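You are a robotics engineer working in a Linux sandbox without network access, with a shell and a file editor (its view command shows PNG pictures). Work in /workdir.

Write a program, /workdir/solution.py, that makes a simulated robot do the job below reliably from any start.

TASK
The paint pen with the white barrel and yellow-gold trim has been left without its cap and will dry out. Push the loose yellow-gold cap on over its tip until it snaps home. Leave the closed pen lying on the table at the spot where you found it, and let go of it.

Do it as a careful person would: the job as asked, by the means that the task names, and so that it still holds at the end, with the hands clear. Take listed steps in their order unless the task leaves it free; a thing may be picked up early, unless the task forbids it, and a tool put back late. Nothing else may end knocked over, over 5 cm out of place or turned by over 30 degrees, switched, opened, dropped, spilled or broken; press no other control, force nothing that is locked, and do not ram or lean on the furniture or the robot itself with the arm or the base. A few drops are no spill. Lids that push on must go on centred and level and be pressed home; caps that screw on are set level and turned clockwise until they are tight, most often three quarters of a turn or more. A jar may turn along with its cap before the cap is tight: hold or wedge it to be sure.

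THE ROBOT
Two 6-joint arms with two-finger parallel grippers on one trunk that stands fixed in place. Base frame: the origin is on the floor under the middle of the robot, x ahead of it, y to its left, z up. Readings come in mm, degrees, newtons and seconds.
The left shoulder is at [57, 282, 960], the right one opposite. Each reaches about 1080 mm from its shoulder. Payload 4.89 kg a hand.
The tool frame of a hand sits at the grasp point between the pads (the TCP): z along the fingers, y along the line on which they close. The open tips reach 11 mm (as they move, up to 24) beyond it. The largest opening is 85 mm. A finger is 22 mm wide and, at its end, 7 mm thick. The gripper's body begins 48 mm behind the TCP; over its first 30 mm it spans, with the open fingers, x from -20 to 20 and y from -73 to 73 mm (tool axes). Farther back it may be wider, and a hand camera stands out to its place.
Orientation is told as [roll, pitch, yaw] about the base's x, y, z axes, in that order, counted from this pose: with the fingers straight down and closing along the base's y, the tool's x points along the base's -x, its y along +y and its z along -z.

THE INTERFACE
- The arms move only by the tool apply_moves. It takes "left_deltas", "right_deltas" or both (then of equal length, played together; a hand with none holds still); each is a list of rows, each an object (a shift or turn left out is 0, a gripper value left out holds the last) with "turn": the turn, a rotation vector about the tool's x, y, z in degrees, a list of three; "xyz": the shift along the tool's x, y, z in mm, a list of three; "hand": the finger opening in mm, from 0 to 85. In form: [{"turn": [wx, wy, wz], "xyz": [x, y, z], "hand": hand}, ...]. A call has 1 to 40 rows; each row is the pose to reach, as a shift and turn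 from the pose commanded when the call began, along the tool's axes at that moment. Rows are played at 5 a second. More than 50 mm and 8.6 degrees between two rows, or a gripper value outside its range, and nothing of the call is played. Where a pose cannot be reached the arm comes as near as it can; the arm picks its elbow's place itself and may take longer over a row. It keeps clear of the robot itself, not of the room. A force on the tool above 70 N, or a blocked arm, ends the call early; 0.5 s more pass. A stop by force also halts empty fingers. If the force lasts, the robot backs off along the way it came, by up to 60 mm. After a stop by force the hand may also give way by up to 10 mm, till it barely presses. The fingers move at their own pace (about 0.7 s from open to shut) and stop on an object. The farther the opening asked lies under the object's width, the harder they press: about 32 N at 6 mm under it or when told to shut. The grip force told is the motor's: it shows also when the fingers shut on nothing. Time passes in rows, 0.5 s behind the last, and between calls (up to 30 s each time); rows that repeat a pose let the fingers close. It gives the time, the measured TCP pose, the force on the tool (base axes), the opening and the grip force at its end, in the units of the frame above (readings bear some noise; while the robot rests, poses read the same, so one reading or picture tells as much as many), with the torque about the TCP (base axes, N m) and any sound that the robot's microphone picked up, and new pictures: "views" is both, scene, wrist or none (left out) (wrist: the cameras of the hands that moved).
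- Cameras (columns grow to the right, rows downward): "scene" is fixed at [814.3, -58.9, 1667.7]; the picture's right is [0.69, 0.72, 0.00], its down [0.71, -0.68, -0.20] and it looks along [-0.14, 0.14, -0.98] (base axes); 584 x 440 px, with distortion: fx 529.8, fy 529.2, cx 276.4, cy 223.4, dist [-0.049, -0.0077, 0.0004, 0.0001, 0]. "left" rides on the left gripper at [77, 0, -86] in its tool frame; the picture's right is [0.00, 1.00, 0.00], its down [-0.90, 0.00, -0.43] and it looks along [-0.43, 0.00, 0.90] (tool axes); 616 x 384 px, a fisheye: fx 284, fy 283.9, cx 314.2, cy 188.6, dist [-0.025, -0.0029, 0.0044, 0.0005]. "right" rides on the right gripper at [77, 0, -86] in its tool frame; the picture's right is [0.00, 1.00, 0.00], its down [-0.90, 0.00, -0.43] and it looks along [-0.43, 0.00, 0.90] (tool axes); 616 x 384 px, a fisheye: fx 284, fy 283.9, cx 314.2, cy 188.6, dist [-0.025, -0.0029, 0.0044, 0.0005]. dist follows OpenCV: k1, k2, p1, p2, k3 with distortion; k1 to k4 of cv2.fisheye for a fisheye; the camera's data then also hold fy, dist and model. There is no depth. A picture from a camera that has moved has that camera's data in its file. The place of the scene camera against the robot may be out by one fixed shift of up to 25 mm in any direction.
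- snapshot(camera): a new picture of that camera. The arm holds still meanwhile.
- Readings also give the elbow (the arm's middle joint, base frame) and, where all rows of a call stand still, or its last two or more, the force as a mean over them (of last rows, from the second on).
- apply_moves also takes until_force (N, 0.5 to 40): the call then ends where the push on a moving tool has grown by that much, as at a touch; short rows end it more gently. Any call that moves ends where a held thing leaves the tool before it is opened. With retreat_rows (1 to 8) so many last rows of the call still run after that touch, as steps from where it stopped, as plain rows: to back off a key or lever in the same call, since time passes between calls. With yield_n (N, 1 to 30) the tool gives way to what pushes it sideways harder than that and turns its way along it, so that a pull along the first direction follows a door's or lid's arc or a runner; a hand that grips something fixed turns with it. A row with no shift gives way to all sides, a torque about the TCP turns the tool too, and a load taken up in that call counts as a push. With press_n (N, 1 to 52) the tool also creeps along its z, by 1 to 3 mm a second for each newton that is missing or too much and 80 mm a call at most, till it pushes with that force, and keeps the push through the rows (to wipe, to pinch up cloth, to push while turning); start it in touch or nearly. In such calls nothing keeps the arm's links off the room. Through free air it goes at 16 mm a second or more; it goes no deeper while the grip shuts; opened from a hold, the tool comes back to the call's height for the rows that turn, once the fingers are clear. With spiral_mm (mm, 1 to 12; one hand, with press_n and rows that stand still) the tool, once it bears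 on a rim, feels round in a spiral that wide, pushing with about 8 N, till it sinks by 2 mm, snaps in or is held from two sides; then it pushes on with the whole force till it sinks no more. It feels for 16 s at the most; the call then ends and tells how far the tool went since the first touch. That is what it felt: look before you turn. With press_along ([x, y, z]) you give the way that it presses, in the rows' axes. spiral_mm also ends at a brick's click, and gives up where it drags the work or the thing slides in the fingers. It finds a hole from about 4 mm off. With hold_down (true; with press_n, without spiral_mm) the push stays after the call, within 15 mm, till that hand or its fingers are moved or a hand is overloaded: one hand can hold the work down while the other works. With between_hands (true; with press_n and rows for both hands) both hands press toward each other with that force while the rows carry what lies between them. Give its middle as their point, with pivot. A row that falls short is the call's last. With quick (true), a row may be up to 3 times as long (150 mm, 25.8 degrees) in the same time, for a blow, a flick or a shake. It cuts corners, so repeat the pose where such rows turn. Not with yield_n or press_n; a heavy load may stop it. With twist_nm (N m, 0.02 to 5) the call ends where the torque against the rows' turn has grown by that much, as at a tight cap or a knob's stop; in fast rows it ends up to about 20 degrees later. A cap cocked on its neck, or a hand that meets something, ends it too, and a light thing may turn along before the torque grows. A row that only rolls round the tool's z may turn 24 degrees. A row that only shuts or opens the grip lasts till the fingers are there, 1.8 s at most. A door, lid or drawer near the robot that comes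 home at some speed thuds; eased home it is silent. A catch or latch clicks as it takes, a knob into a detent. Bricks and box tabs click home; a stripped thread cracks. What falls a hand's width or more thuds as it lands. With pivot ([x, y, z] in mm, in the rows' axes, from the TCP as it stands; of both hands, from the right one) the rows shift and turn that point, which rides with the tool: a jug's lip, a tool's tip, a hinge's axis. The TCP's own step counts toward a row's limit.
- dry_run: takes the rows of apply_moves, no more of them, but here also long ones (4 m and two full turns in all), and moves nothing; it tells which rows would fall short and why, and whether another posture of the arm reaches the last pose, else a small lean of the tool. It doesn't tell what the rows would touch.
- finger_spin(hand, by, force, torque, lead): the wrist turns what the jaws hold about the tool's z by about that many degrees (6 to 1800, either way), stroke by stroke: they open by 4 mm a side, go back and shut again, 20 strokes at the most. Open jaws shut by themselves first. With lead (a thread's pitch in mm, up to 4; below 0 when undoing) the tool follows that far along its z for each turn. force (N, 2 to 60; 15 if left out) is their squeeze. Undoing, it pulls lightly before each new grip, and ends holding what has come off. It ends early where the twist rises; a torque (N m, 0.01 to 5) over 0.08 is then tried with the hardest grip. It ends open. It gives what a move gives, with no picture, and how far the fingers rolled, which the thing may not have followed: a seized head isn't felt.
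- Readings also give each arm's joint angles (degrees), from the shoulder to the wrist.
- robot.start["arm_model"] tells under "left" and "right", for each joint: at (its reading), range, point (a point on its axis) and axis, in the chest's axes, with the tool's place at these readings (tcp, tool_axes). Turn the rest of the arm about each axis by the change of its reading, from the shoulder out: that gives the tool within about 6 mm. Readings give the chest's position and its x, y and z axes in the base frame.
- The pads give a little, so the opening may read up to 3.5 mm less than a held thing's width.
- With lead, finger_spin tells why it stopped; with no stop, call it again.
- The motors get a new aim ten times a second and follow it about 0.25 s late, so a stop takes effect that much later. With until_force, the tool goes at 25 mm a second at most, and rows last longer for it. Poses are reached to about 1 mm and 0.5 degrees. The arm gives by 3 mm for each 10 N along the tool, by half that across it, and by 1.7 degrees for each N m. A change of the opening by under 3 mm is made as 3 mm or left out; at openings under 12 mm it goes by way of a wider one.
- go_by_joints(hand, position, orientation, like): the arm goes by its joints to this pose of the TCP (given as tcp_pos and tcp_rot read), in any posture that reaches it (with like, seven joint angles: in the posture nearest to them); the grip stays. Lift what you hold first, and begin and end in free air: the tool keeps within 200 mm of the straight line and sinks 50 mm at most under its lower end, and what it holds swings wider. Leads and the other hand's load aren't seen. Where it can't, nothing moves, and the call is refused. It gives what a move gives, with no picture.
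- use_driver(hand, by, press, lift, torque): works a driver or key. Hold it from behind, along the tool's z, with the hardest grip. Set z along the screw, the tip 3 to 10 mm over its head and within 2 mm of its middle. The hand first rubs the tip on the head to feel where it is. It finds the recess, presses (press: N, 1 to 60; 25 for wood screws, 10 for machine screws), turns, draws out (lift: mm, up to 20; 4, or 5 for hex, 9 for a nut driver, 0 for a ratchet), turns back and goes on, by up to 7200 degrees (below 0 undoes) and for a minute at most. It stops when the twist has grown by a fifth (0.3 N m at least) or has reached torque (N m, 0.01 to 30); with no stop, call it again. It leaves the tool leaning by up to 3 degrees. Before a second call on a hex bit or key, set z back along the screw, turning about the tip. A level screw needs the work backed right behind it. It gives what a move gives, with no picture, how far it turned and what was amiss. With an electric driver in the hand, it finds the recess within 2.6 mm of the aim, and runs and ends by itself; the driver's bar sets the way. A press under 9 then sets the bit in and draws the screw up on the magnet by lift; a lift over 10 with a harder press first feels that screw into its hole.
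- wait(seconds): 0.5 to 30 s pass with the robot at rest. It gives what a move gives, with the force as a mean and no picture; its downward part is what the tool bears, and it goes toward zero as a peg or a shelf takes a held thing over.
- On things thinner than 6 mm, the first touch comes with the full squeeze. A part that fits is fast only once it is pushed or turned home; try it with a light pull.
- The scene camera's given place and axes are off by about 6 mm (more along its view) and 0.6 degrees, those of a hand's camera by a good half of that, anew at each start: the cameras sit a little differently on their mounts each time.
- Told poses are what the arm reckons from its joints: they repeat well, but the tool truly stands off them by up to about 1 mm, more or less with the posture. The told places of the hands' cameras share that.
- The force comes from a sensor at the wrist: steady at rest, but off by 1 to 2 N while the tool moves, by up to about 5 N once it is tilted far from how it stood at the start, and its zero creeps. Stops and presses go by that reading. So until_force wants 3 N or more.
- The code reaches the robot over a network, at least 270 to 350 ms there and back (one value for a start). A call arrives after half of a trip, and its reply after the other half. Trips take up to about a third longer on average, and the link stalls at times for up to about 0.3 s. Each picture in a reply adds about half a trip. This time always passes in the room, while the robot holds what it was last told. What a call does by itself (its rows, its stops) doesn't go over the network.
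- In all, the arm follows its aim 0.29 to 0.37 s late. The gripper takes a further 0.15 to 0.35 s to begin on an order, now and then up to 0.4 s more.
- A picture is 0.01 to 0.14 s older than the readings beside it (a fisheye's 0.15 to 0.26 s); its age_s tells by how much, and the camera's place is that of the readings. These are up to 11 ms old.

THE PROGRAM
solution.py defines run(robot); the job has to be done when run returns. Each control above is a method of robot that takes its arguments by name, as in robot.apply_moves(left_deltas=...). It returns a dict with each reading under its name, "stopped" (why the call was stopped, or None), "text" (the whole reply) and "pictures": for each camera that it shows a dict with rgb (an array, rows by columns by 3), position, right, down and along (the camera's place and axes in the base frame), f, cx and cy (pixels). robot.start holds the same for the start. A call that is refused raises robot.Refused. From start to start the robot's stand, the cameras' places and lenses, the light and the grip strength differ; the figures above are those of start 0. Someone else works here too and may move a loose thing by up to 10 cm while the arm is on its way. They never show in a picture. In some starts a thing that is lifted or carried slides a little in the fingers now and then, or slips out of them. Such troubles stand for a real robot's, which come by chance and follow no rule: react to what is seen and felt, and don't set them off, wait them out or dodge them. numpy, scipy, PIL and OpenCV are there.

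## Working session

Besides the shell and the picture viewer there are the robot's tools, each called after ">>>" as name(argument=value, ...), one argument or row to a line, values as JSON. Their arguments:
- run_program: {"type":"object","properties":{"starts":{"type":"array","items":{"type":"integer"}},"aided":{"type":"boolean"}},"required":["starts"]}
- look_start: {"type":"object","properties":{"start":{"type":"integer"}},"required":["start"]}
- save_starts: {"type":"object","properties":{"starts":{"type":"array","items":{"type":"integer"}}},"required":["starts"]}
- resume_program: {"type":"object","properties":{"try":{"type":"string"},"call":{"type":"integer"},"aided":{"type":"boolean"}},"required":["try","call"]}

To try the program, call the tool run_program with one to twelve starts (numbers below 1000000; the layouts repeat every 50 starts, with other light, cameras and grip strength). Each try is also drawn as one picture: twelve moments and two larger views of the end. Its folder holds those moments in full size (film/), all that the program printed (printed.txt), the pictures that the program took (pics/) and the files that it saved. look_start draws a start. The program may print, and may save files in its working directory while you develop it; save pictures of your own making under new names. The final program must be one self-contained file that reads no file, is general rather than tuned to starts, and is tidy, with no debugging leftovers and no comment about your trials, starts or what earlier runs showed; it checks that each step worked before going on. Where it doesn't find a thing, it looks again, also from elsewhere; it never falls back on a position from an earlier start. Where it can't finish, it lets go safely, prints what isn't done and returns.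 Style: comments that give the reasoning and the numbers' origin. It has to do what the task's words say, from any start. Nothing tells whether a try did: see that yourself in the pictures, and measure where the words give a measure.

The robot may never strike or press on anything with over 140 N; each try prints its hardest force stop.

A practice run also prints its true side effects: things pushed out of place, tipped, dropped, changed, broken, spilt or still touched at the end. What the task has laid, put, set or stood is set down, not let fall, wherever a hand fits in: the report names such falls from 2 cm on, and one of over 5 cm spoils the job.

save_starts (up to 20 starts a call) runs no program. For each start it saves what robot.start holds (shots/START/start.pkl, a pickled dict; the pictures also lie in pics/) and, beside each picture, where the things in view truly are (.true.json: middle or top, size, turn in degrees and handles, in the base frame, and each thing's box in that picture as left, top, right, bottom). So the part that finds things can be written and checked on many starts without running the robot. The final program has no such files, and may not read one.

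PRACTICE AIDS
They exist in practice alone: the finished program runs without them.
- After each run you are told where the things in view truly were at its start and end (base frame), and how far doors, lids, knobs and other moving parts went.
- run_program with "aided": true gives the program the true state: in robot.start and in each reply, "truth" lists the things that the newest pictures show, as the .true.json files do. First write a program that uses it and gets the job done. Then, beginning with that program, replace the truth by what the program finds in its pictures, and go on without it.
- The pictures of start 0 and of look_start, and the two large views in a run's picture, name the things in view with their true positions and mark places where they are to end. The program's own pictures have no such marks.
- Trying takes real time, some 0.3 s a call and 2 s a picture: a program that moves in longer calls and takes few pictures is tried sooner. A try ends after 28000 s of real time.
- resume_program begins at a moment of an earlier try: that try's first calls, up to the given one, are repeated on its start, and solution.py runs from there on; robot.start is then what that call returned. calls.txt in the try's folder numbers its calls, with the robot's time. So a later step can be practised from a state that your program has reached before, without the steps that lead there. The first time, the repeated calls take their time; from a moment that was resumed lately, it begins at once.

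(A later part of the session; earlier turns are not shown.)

```bash
cd /workdir/dev; cat p5_job.py
```

```text
# ---------------------------------------------------------------- the job

HOVERS = (110, 60, 30)      # mm short of a grasp at which the hand looks again
HARDEST_PUSH = 47.0         # N; a push fit takes 45 at most
FLUSH = 1.2                 # mm; a snapped cap measures 0.3 at most, a loose one 1.5 or more


class Job:
    """The steps of the job. Which one comes next follows from what is in the hands."""

    def __init__(self, robot):
        self.rig = Rig(robot)
        self.first_view = View(robot.start["pictures"]["scene"])
        self.pen_arm, self.cap_arm = self.rig.arms
        self.spot = None            # the pen's Place when it was first seen
        self.cap_spot = None        # ... and the cap's middle
        self.table_felt = False
        self.snapped = False
        self.misses = 0

    def step(self):
        """Take the next step. Tells whether the job is done."""
        pen_arm, cap_arm = self.pen_arm, self.cap_arm
        if self.spot is None:
            self.survey()
        elif not pen_arm.load:
            self.fetch(pen_arm, PEN)
        elif pen_arm.load.thing is PEN:
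            if cap_arm.load:
                self.join()
            else:
                self.fetch(cap_arm, CAP)
        elif self.snapped:
            return self.finish()
        elif angle_between(pen_arm.load.axis, Z) > UPRIGHT_LEAN - 6:
            self.press_home()
        else:
            self.put_down(pen_arm)      # to take it again in the grip for pressing
        return False

    def recover(self):
        """After a setback: empty hands draw back, and a load that may sit badly is put down."""
        rig = self.rig
        for arm in rig.arms:
            if not arm.load and arm.p[2] < rig.table + PEN.length + 80 and arm.gap < WIDE - 2:
                rig.let_go(arm)
        for arm in rig.arms:
            if arm.load and arm.unsure:
                self.put_down(arm)

    def work_spot(self):
        """Halfway between where the two things lay: the table is known to be free there."""
        pen = middle(PEN, self.spot)
        cap = pen if self.cap_spot is None else self.cap_spot
        return np.append((pen + cap)[:2] / 2, self.rig.table)

    # ------------------------------------------------------------ finding

    def survey(self):
        """Measure where the pen lies, and with it the table's height."""
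        rig = self.rig
        first = self.first_view.find(PEN, rig.table, doubt=50)
        height = first.place.end[2] - PEN.radius if first else rig.table
        cap = self.first_view.find(CAP, height)
        for seen in filter(None, (first, cap)):
            rig.remember(seen.thing, seen.place)
        if first and cap and cap.place.end[1] > first.place.end[1]:
            self.cap_arm, self.pen_arm = rig.arms
        # From well back, the hand leaves the pen in the scene camera's sight.
        place = self.search(self.pen_arm, PEN, back=290, doubt=50).place
        rig.table = place.end[2] - PEN.radius
        # The scene camera is too far off its told place to measure by, but it shows well whether
        # the pen has been moved since the start.
        now = first and rig.scene().find(PEN, height)
        if now and np.linalg.norm(now.place.end - first.place.end) > 8:
            place = Place(place.end + first.place.end - now.place.end, first.place.axis)
        self.spot = place
        if first and cap:
            self.cap_spot = middle(CAP, cap.place) + place.end - first.place.end

    def points_to_search(self, arm, thing):
        rig = self.rig
        if thing in rig.last_seen:
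            yield rig.last_seen[thing]
        rig.park(arm)
        seen = rig.scene().find(thing, rig.table, doubt=0 if thing is CAP else 40)
        if seen:
            yield middle(seen.thing, seen.place)
        # A vantage takes in about 400 by 300 mm. With no hint, the sweep covers the arms' reach.
        around = rig.last_seen.get(thing, rig.last_seen.get(PEN, 850 * X))
        for ahead, aside in itertools.product((0, 160, -120), (0, -230, 230)):
            yield around + ahead * X + aside * Y

    def search(self, arm, thing, back=80, doubt=0.0):
        """Find a thing with the arm's camera. Steep views tell best how the cap lies or stands."""
        rig = self.rig
        for point in self.points_to_search(arm, thing):
            point = np.append(point[:2], rig.table)
            pose = plan_vantage(arm, point, back, 190 + doubt)
            if pose is None:
                continue
            rig.make_room(arm, point)
            rig.travel(arm, *pose, opening=WIDE)
            seen = rig.view(arm).find(thing, rig.table, doubt)
            if seen:
                rig.remember(seen.thing, seen.place)
                return seen
        raise GiveUp(f"the {thing.name} is nowhere to be seen on the table")

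    def tell_ends(self, arm, place):
        """Look into one end of the lying cap, to learn which is its mouth."""
        rig = self.rig
        pose = plan_vantage(arm, middle(CAP, place), 75, 110, [place.axis, -place.axis])
        if pose is None:
            return place
        rig.travel(arm, *pose)
        view = rig.view(arm)
        seen = view.find(CAP, rig.table, near=place.end)
        if seen is None:
            raise Setback("the cap went out of sight")
        place = seen.place
        if stands(place):
            return place
        if place.axis @ (view.eye - middle(CAP, place)) < 0:
            place = end_for_end(place)
        return place if view.is_mouth(place) else end_for_end(place)

    # ------------------------------------------------------------ picking up

    def fetch(self, arm, thing):
        """Pick a thing up. One that lies awkwardly is only moved to where it can be taken well."""
        rig = self.rig
        seen = self.search(arm, thing)
        if seen.thing is PEN:
            self.snapped = False
        if thing is CAP and self.cap_spot is None:
            self.cap_spot = middle(CAP, seen.place)
        if thing is CAP and not stands(seen.place):
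            seen = seen._replace(place=self.tell_ends(arm, seen.place))
        upright = seen.thing is CAPPED and not self.snapped

        def cost(hand):
            grasp = plan_grasp(hand, seen.thing, seen.place, rig.table, upright)
            return np.inf if grasp is None else grasp.cost + (0 if hand is arm else 12)

        hand = min(rig.arms, key=cost)
        if np.isinf(cost(hand)):
            raise GiveUp(f"the {thing.name} lies out of reach")
        if hand.load:
            self.put_back(hand)
        seen, grasp = self.approach(hand, seen, upright)
        self.pinch(hand, seen, grasp)
        if hand is not arm or not grasp.handy:
            self.put_back(hand)

    def approach(self, arm, seen, upright):
        """Come down over a thing by stages, looking again at each: someone may move it."""
        rig = self.rig
        level = 0
        for _ in range(15):
            thing, place = seen.thing, seen.place
            grasp = plan_grasp(arm, thing, place, rig.table, upright)
            if grasp is None:
                raise Setback(f"the {thing.name} has got out of the {arm.name} hand's reach")
            if level == len(HOVERS):
                return seen, grasp
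            hover = grasp.p + HOVERS[level] * (-grasp.R[:, 2] if stands(place) else UP)
            hovers = hover - np.arange(0, 60, 5)[:, None] * X   # the reach shrinks with the height
            hover = hovers[np.argmax(arm.strain(hovers, grasp.R) < 1)]
            rig.make_room(arm, middle(thing, place))
            rig.travel(arm, hover, grasp.R, opening=AJAR)
            seen = rig.view(arm).find(thing, rig.table, 0 if self.table_felt else 8,
                                      near=middle(thing, place))
            if seen is None or seen.thing is not thing or stands(seen.place) != stands(place):
                raise Setback(f"the {thing.name} is no longer seen as it was")
            if thing is CAP and seen.place.axis @ place.axis < 0:
                seen = seen._replace(place=end_for_end(seen.place))
            if not self.table_felt:
                rig.table = seen.place.end[2] - thing.radius
            rig.remember(thing, seen.place)
            moved = (np.linalg.norm(seen.place.end - place.end) > (4 if level else 12)
                     or angle_between(seen.place.axis, place.axis) > 8)
            level = max(level - 1, 0) if moved else level + 1
        raise Setback(f"the {seen.thing.name} does not come to rest")

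    def pinch(self, arm, seen, grasp):
        """Go down the last stretch by feel, close the fingers, lift, and check what they hold."""
        rig, (thing, place, _) = self.rig, seen
        if stands(place):
            rig.glide(arm, grasp.p - 28 * grasp.R[:, 2], grasp.R)
            clear = not rig.glide(arm, grasp.p, step=4, until_force=5)
        else:
            # A lying thing is only 13 mm high, so the tips feel for the table and close just over it.
            opening = 2 * thing.radius + 9
            rig.glide(arm, grasp.p + 25 * UP, grasp.R, opening=opening)
            clear = (not rig.glide(arm, grasp.p + 6 * UP, step=4, until_force=5)
                     and rig.glide(arm, grasp.p - 7 * UP, step=1, until_force=3))
            if clear:
                if not self.table_felt:
                    rig.table, self.table_felt = arm.p[2] - tip_depth(arm.R, opening), True
                rig.glide(arm, arm.p + 0.8 * UP)
        if not clear:
            raise Setback(f"the fingers did not get down round the {thing.name}")
        rig.grip(arm, 0)
        if not 10 < arm.gap < 18:       # the pen is 13 mm thick, the cap across its clip 16
            raise Setback(f"the fingers missed the {thing.name}")
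        arm.hold(thing, place)
        # Closing, the pads centre the thing and square it up.
        arm.load = Load(thing, arm.load.end * [1, 0, 1], unit(arm.load.axis * [1, 0, 1]))
        rig.glide(arm, arm.p + 18 * UP, step=5)
        self.check_load(arm)

    def check_load(self, arm):
        """See how the load sits; it may have slid along the pads or turned between them."""
        thing, place = arm.load.thing, arm.held_place()
        _, across, along = arm.R.T
        # The camera looks along the plane that the load turns in: only the long pen shows a turn.
        seen = self.rig.view(arm).refine(thing, place, np.array([7 * place.axis, across, along]),
                                         np.array([(0.3 if thing is CAP else 4) * across]))
        if seen.score < 0.4:            # a load in its place matches by 0.5 or more
            arm.unsure = True
            raise Setback(f"the {thing.name} does not sit in the fingers as it should")
        arm.hold(thing, seen.place)

    # ------------------------------------------------------------ putting down

    def lay(self, arm, places):
        """Lay the load at the first of the places that the arm can reach, or else straight down."""
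        rig = self.rig
        for place in places:
            pose = plan_laying(arm, place, rig.table)
            if pose and plan_path(arm, rig.other(arm), pose[0] + 18 * UP, pose[1], rig.table):
                rig.travel(arm, pose[0] + 18 * UP, pose[1])
                break
        # 5 N is enough to level a pen that has turned in the fingers and comes down end first.
        rig.glide(arm, np.append(arm.p[:2], rig.table - 10), step=2, until_force=5)
        rig.let_go(arm)

    def put_down(self, arm):
        """Lay the load right under where it is, turning it as little as can be."""
        thing, place = arm.load.thing, arm.held_place()
        axis = self.spot.axis if stands(place) else flat(place.axis)
        self.lay(arm, [lying(thing, middle(thing, place), turn(UP, degrees) @ axis, self.rig.table)
                       for degrees in (0, 30, -30, 70, -70, 120, -120, 180)])

    def put_back(self, arm):
        """Lay the pen at its spot, or the cap at its own, pointing so that it is easy to take."""
        rig, thing = self.rig, arm.load.thing
        centre = self.cap_spot if thing is CAP else middle(PEN, self.spot)
        places = [lying(thing, centre, turn(UP, degrees) @ self.spot.axis, rig.table)
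                  for degrees in (0, 30, -30, 60, -60, 90, -90, 135, -135, 180)]
        if thing is CAP:
            grasps = [plan_grasp(self.cap_arm, CAP, place, rig.table) for place in places]
            order = np.argsort([np.inf if grasp is None else grasp.cost for grasp in grasps])
            places = [places[k] for k in order]
        rig.make_room(arm, centre)
        self.lay(arm, places)

    def finish(self):
        """Lay the closed pen where it was found, and see that it lies there with its cap home."""
        rig, arm = self.rig, self.pen_arm
        rig.park(self.cap_arm)
        self.check_load(arm)
        self.put_back(arm)
        view = rig.view(arm)
        seen = view.find(PEN, rig.table, near=middle(PEN, self.spot))
        if seen is None:
            raise Setback("the pen is not seen where it was laid")
        self.snapped = seen.thing is CAPPED and view.cap_gap(seen.place) < FLUSH
        if not self.snapped:
            raise Setback("the cap is not home")
        # The pen may roll by 7 mm, until it rests on the cap's clip.
        off = np.linalg.norm((middle(PEN, seen.place) - middle(PEN, self.spot))[:2])
        if off > 15 or angle_between(seen.place.axis, self.spot.axis) > 15:
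            raise Setback(f"the pen lies {off:.0f} mm off its spot, or askew")
        return True

    # ------------------------------------------------------------ putting the cap on

    def join(self):
        """Hold the parts in line, then slide the cap on and push."""
        rig, pen_arm, cap_arm = self.rig, self.pen_arm, self.cap_arm
        plan = plan_join(pen_arm, cap_arm, self.work_spot())
        if plan is None:
            pen_arm.unsure = cap_arm.unsure = True
            raise Setback("held so, the parts cannot be brought together")
        pen, pen_R, cap_R = plan
        if plan_path(pen_arm, cap_arm, *pen_arm.carrying(pen, pen_R), rig.table) is None:
            rig.make_room(pen_arm, pen.end)
        rig.travel(pen_arm, *pen_arm.carrying(pen, pen_R))
        rig.travel(cap_arm, *cap_arm.carrying(Place(pen.end + 35 * pen.axis, -pen.axis), cap_R))
        self.line_up(pen)
        self.push_on()

    def line_up(self, planned):
        """Measure both parts with both hand cameras and correct, until the cap faces the nib."""
        rig, pen_arm, cap_arm = self.rig, self.pen_arm, self.cap_arm
        for gap in (14, 7, 7, 7, 7):
            if angle_between(pen_arm.held_place().axis, planned.axis) > 3:
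                rig.bring(pen_arm, planned)
            nib = pen_arm.held_place()
            rig.bring(cap_arm, Place(nib.end + gap * nib.axis, -nib.axis), until_force=5)
            views = [rig.view(pen_arm), rig.view(cap_arm)]
            for arm, parts, enough in ((pen_arm, [PEN, PEN], 0.3),
                                       (cap_arm, [front_part(CAP, 11), CAP], 0.4)):
                place, score = triangulate(views, parts, arm.held_place())
                if score < enough:      # true matches are about a third higher
                    arm.unsure = True
                    raise Setback(f"the {parts[1].name} is not seen where the fingers should hold it")
                arm.hold(parts[1], place)
            nib, mouth = pen_arm.held_place(), cap_arm.held_place()
            aside = np.linalg.norm(np.cross(mouth.end - nib.end, nib.axis))
            if gap < 10 and aside < 0.8 and angle_between(nib.axis, -mouth.axis) < 2.5:
                return
        cap_arm.unsure = True
        raise Setback("the cap does not come into line with the pen")

    def push_on(self):
        """Slide the cap over the tip, push until it snaps or a grip yields, and try a light pull."""
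        rig, pen_arm, cap_arm = self.rig, self.pen_arm, self.cap_arm
        axis, unloaded = pen_arm.held_place().axis, cap_arm.force

        def depth():
            return (pen_arm.held_place().end - cap_arm.held_place().end) @ axis

        def push():
            return (cap_arm.force - unloaded) @ axis

        def slide_on():
            rig.glide(cap_arm, cap_arm.p - (SEAT + 4 - depth()) * axis, step=3, until_force=6)

        # If either part slips now, it may hang from the other, so both would have to be put down.
        pen_arm.unsure = cap_arm.unsure = True
        rig.sounds = ""
        slide_on()
        reached = depth()
        if reached < SEAT - 8:          # the cap runs free to within 3 mm of the shoulder
            rig.glide(cap_arm, cap_arm.p + (reached + 30) * axis, step=5)
            # Stopped at the very nib, or twice over, it may be held the wrong way round.
            self.misses += 1
            pen_arm.unsure, cap_arm.unsure = False, reached < 3 or self.misses % 2 == 0
            raise Setback(f"the cap caught {reached:.0f} mm onto the tip")
        # The two arms give by 1 mm for about 1.4 N, so a step adds about 5 N. Once the hands have
        # come closer than the seat allows, a part is sliding in the fingers.
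        for _ in range(14):
            if "snap" in rig.sounds or push() > HARDEST_PUSH or depth() > SEAT + 2:
                break
            rig.nudge(cap_arm, -3.5 * axis)
        # Ease off into a pull of about 3 N; it takes 5 or more to pull a snapped cap off. Taking
        # the arms for stiffer than they are (1.8 N a mm) keeps from overshooting.
        deepest = depth()
        for _ in range(8):
            if push() < -2.5 or depth() < deepest - 2.5:
                break
            rig.nudge(cap_arm, (push() + 3.5) / 1.8 * axis)
        self.snapped = push() < -2.5
        if not self.snapped:
            slide_on()
        pen_arm.load, pen_arm.unsure = pen_arm.load._replace(thing=CAPPED), False
        rig.let_go(cap_arm)

    def press_home(self):
        """For grips too weak for the push: stand the pen on the table and press on its cap."""
        rig, pen_arm, press_arm = self.rig, self.pen_arm, self.cap_arm
        plan = plan_press(pen_arm, press_arm, self.work_spot())
        pen_arm.unsure = True
        if plan is None:
            raise Setback("held so, the pen cannot be stood up for pressing")
        pen, pen_R, press_R = plan
        raised = Place(pen.end + 10 * UP, UP)
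        rig.park(press_arm)
        rig.travel(pen_arm, *pen_arm.carrying(raised, pen_R))
        self.check_load(pen_arm)
        rig.bring(pen_arm, raised)
        if not rig.glide(pen_arm, pen_arm.p - 18 * UP, step=1.5, until_force=4):
            raise Setback("the pen's butt did not meet the table")
        pen = pen_arm.held_place()
        on_top = pen.end - CAPPED.front * pen.axis - press_R @ lowest_edge(press_R)
        rig.travel(press_arm, on_top + 25 * UP, press_R, opening=0)
        unloaded = press_arm.force
        rig.sounds = ""
        if not rig.glide(press_arm, on_top - 6 * UP, step=2, until_force=4):
            raise Setback("the fingers did not meet the cap's top")
        # One arm alone gives by 3 mm for 10 N along the tool, so a step adds about 7 N.
        touch = press_arm.p[2]
        for _ in range(12):
            self.snapped = "snap" in rig.sounds or (press_arm.force - unloaded)[2] > HARDEST_PUSH
            if self.snapped or press_arm.p[2] < touch - 12:
                break
            rig.nudge(press_arm, -2 * UP)
        rig.glide(press_arm, press_arm.p + 45 * UP - 8 * X)
        if not self.snapped:
            raise Setback("the pen gave way under the press")
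        rig.glide(pen_arm, pen_arm.p + 12 * UP, step=4)
        pen_arm.unsure = False

    # ------------------------------------------------------------ leaving

    def leave(self):
        """Put down what is still held, and take both hands back to where they began."""
        rig = self.rig
        for arm in (self.cap_arm, self.pen_arm):
            for action in (self.put_back, self.put_down, lambda hand: self.lay(hand, [])):
                with contextlib.suppress(Setback):
                    if arm.load:
                        action(arm)
            with contextlib.suppress(Setback):
                if arm.gap < AJAR - 8:
                    rig.let_go(arm)
                rig.park(arm)


def run(robot):
    job = Job(robot)
    setbacks, troubled = 0, False
    try:
        # With no trouble the job takes 5 steps, or 8 if the cap has to be pressed home.
        for _ in range(50):
            try:
                if troubled:
                    job.recover()
                    troubled = False
                if job.step():
                    print("Done: the cap is snapped home and the pen lies where it was found.")
                    return
            except Setback as setback:
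                print(f"Setback: {setback}.")
                setbacks, troubled = setbacks + 1, True
                if setbacks > 15:
                    break
        raise GiveUp("too many steps went wrong")
    except GiveUp as reason:
        left = "laid at its spot" if job.snapped else "capped"
        print(f"Not done: the pen is not {left}, because {reason}.")
    finally:
        job.leave()
```

```bash
cd /workdir; ls runs/011_start2 runs/011_start2/film; ls runs/011_start2/pics | head -50; head -80 runs/011_start2/calls.txt; cat dev/logs.py dev/mm.py
```

```text
runs/011_start2:
calls.txt
film
film.png
pics
printed.txt
solution.py

runs/011_start2/film:
00_0s.png
01_32s.png
02_50s.png
03_86s.png
04_133s.png
05_191s.png
06_241s.png
07_339s.png
08_471s.png
09_618s.png
10_686s.png
11_771s.png
000_left.json
000_left.png
000_right.json
000_right.png
000_scene.json
000_scene.png
002_left.json
002_left.png
004_scene.json
004_scene.png
006_left.json
006_left.png
009_left.json
009_left.png
011_left.json
011_left.png
013_left.json
013_left.png
022_left.json
022_left.png
027_right.json
027_right.png
030_scene.json
030_scene.png
033_right.json
033_right.png
035_right.json
035_right.png
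038_right.json
038_right.png
040_right.json
040_right.png
043_right.json
043_right.png
045_right.json
045_right.png
047_right.json
047_right.png
054_right.json
054_right.png
065_left.json
065_left.png
069_left.json
069_left.png
071_left.json
071_left.png
073_left.json
073_left.png
082_left.json
082_left.png
1 4.7 s apply_moves
2 5.0 s snapshot
3 6.3 s snapshot
4 9.7 s apply_moves
5 10.1 s snapshot
6 15.0 s apply_moves
7 15.3 s snapshot
8 17.4 s apply_moves
9 17.7 s snapshot
10 19.6 s apply_moves
11 20.0 s snapshot
12 22.4 s apply_moves
13 24.4 s apply_moves
14 26.8 s apply_moves
15 28.0 s apply_moves
16 30.0 s apply_moves
17 31.7 s apply_moves
18 32.1 s snapshot
19 33.8 s apply_moves
20 38.6 s apply_moves
21 38.9 s snapshot
22 44.1 s apply_moves
23 44.4 s snapshot
24 49.6 s apply_moves
25 49.9 s snapshot
26 51.6 s apply_moves
27 51.9 s snapshot
28 55.4 s apply_moves
29 55.6 s snapshot
30 59.0 s apply_moves
31 59.4 s snapshot
32 60.9 s apply_moves
33 61.3 s snapshot
34 63.0 s apply_moves
35 63.3 s snapshot
36 65.0 s apply_moves
37 65.3 s snapshot
38 67.0 s apply_moves
39 69.4 s apply_moves
40 71.2 s apply_moves
41 73.0 s apply_moves
42 73.3 s snapshot
43 79.1 s apply_moves
44 82.1 s apply_moves
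45 83.9 s wait
46 85.7 s apply_moves
47 87.5 s apply_moves
48 89.5 s apply_moves
49 94.2 s apply_moves
50 94.6 s snapshot
51 96.5 s apply_moves
52 100.7 s apply_moves
53 101.0 s snapshot
54 102.9 s apply_moves
55 103.2 s snapshot
56 105.1 s apply_moves
57 105.5 s snapshot
58 107.8 s apply_moves
59 109.8 s apply_moves
60 112.2 s apply_moves
61 113.4 s apply_moves
62 115.2 s apply_moves
63 117.0 s apply_moves
64 117.3 s snapshot
65 118.2 s apply_moves
66 120.1 s wait
67 122.0 s apply_moves
68 123.8 s apply_moves
69 128.0 s apply_moves
70 128.3 s snapshot
71 133.2 s apply_moves
72 138.5 s apply_moves
73 140.8 s apply_moves
74 143.3 s apply_moves
75 145.3 s apply_moves
76 147.1 s apply_moves
77 152.5 s apply_moves
78 156.5 s apply_moves
79 156.8 s snapshot
80 158.8 s apply_moves
import pickle,glob,numpy as np,cv2
def logs():
    out={}
    for f in glob.glob('/workdir/runs/00[78]_start*/log.pkl'):
        out[int(f.split('start')[1].split('/')[0])]=pickle.load(open(f,'rb'))
    return dict(sorted(out.items()))
def sheet(ims,cols,out,labels=None,scale=1):
    r=[]
    for i,im in enumerate(ims):
        im=np.ascontiguousarray(im[...,::-1]) if im.ndim==3 else cv2.cvtColor(im,cv2.COLOR_GRAY2BGR)
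        if scale!=1: im=cv2.resize(im,None,fx=scale,fy=scale,interpolation=cv2.INTER_CUBIC if scale>1 else cv2.INTER_AREA)
        im=im.copy()
        if labels: cv2.putText(im,str(labels[i]),(3,12),0,0.42,(255,0,0),1)
        r.append(im)
    h=max(i.shape[0] for i in r);w=max(i.shape[1] for i in r)
    r=[cv2.copyMakeBorder(i,0,h-i.shape[0],0,w-i.shape[1],0) for i in r]
    while len(r)%cols: r.append(np.zeros_like(r[0]))
    cv2.imwrite(out,np.vstack([np.hstack(r[i:i+cols]) for i in range(0,len(r),cols)]))
def lying():
    return {int(f.split('start')[1].split('/')[0]):pickle.load(open(f,'rb')) for f in sorted(glob.glob('/workdir/runs/010_start*/log.pkl'))}
import cv2,sys,numpy as np
# usage: mm.py out cols scale file[:x0,y0,x1,y1] ...
out,cols,sc=sys.argv[1],int(sys.argv[2]),float(sys.argv[3]); ims=[]
for a in sys.argv[4:]:
    f,*c=a.split(':'); im=cv2.imread(f)
    if c: x0,y0,x1,y1=map(int,c[0].split(',')); im=im[y0:y1,x0:x1]
    im=cv2.resize(im,None,fx=sc,fy=sc,interpolation=cv2.INTER_CUBIC)
    cv2.putText(im,f.split('/')[-3][-12:]+'/'+f.split('/')[-1][:-4] if f.count('/')>1 else f,(4,14),0,0.45,(255,0,0),1); ims.append(im)
h=max(i.shape[0] for i in ims);w=max(i.shape[1] for i in ims)
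ims=[cv2.copyMakeBorder(i,0,h-i.shape[0],0,w-i.shape[1],0) for i in ims]
while len(ims)%cols: ims.append(np.zeros_like(ims[0]))
cv2.imwrite(out,np.vstack([np.hstack(ims[i:i+cols]) for i in range(0,len(ims),cols)]))
```

View /workdir/runs/011_start2/film.png

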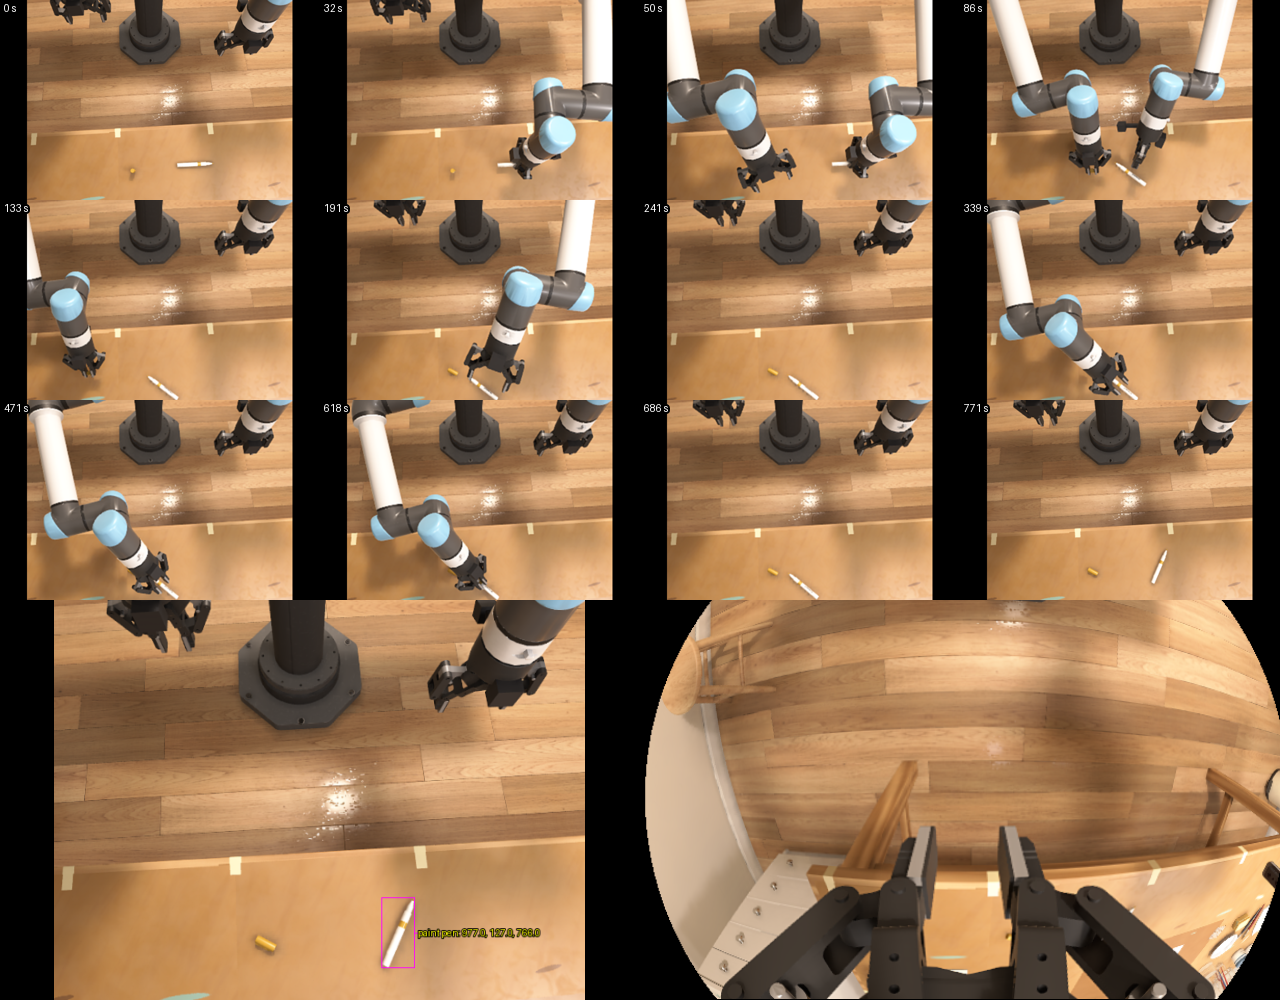

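```bash
cd /workdir; R=runs/011_start2/pics; python dev/mm.py /tmp/a.png 3 1 $R/022_left.png $R/027_right.png $R/030_scene.png $R/033_right.png $R/035_right.png $R/038_right.png $R/040_right.png $R/054_right.png $R/065_left.png $R/069_left.png $R/073_left.png $R/082_left.png; ls $R | sed -n 50,80p
```

```text
082_left.png
089_left.json
089_left.png
101_right.json
101_right.png
103_right.json
103_right.png
106_right.json
106_right.png
114_right.json
114_right.png
123_left.json
123_left.png
127_right.json
127_right.png
129_right.json
129_right.png
131_right.json
131_right.png
139_right.json
139_right.png
147_left.json
147_left.png
151_right.json
151_right.png
153_right.json
153_right.png
155_right.json
155_right.png
163_right.json
163_right.png
```

View /tmp/a.png

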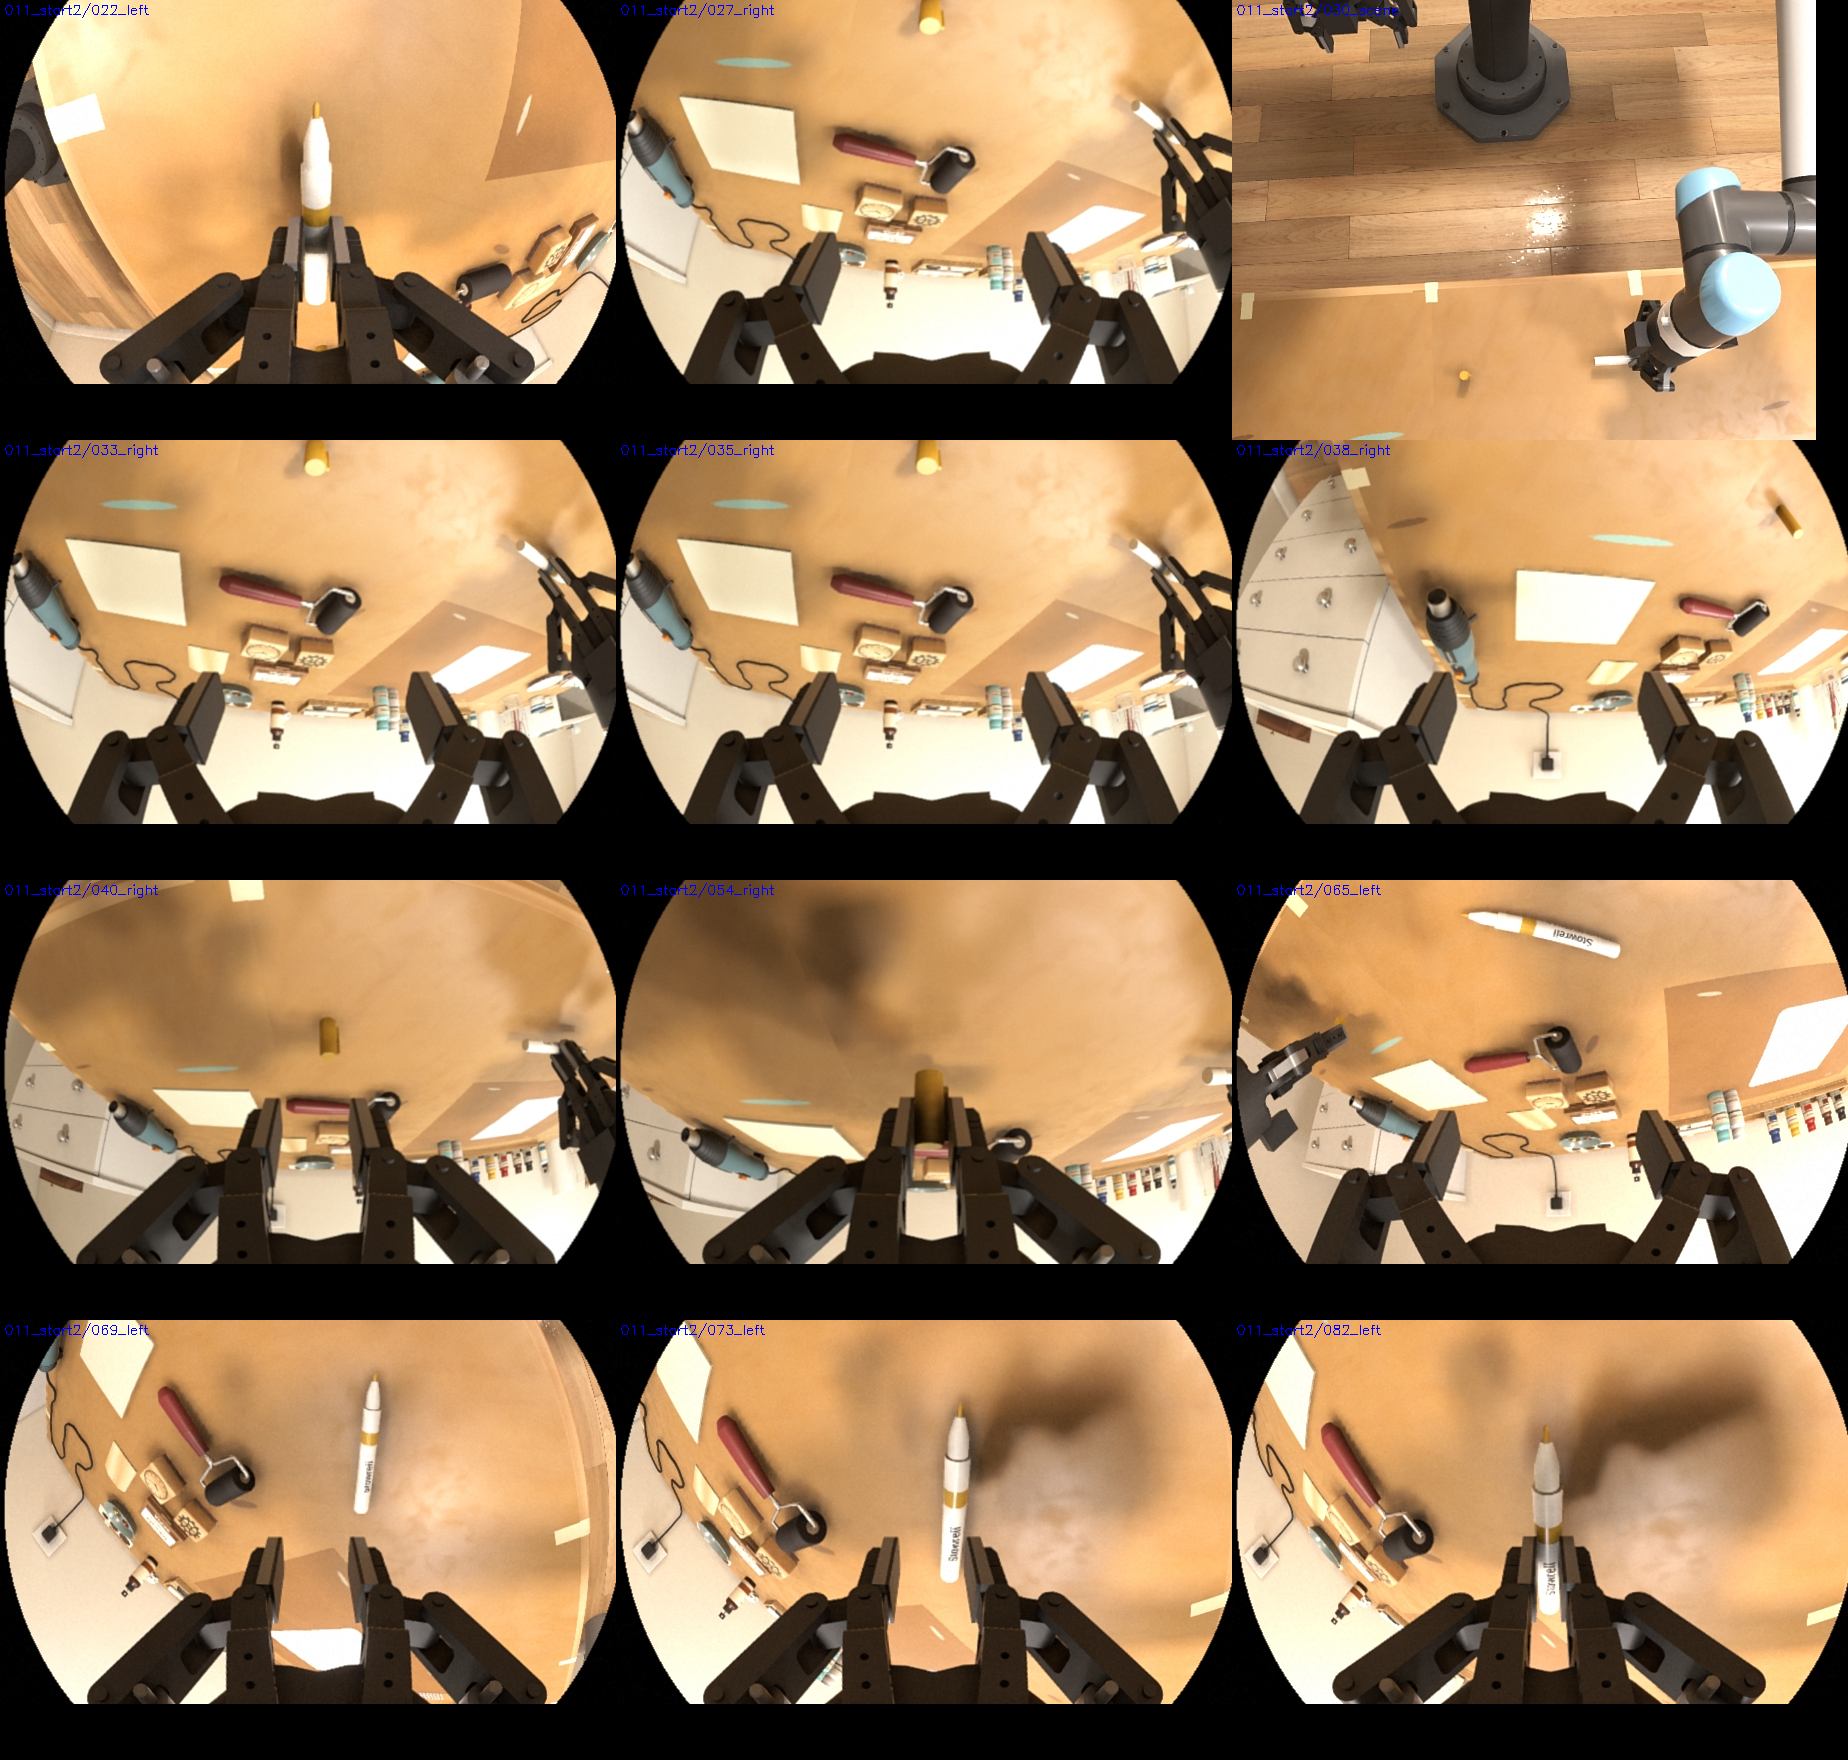

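```bash
cd /workdir; R=runs/011_start2/pics; python dev/mm.py /tmp/b.png 2 1 $R/101_right.png $R/103_right.png $R/106_right.png $R/114_right.png $R/131_right.png $R/139_right.png
```

```text
(no output)
```

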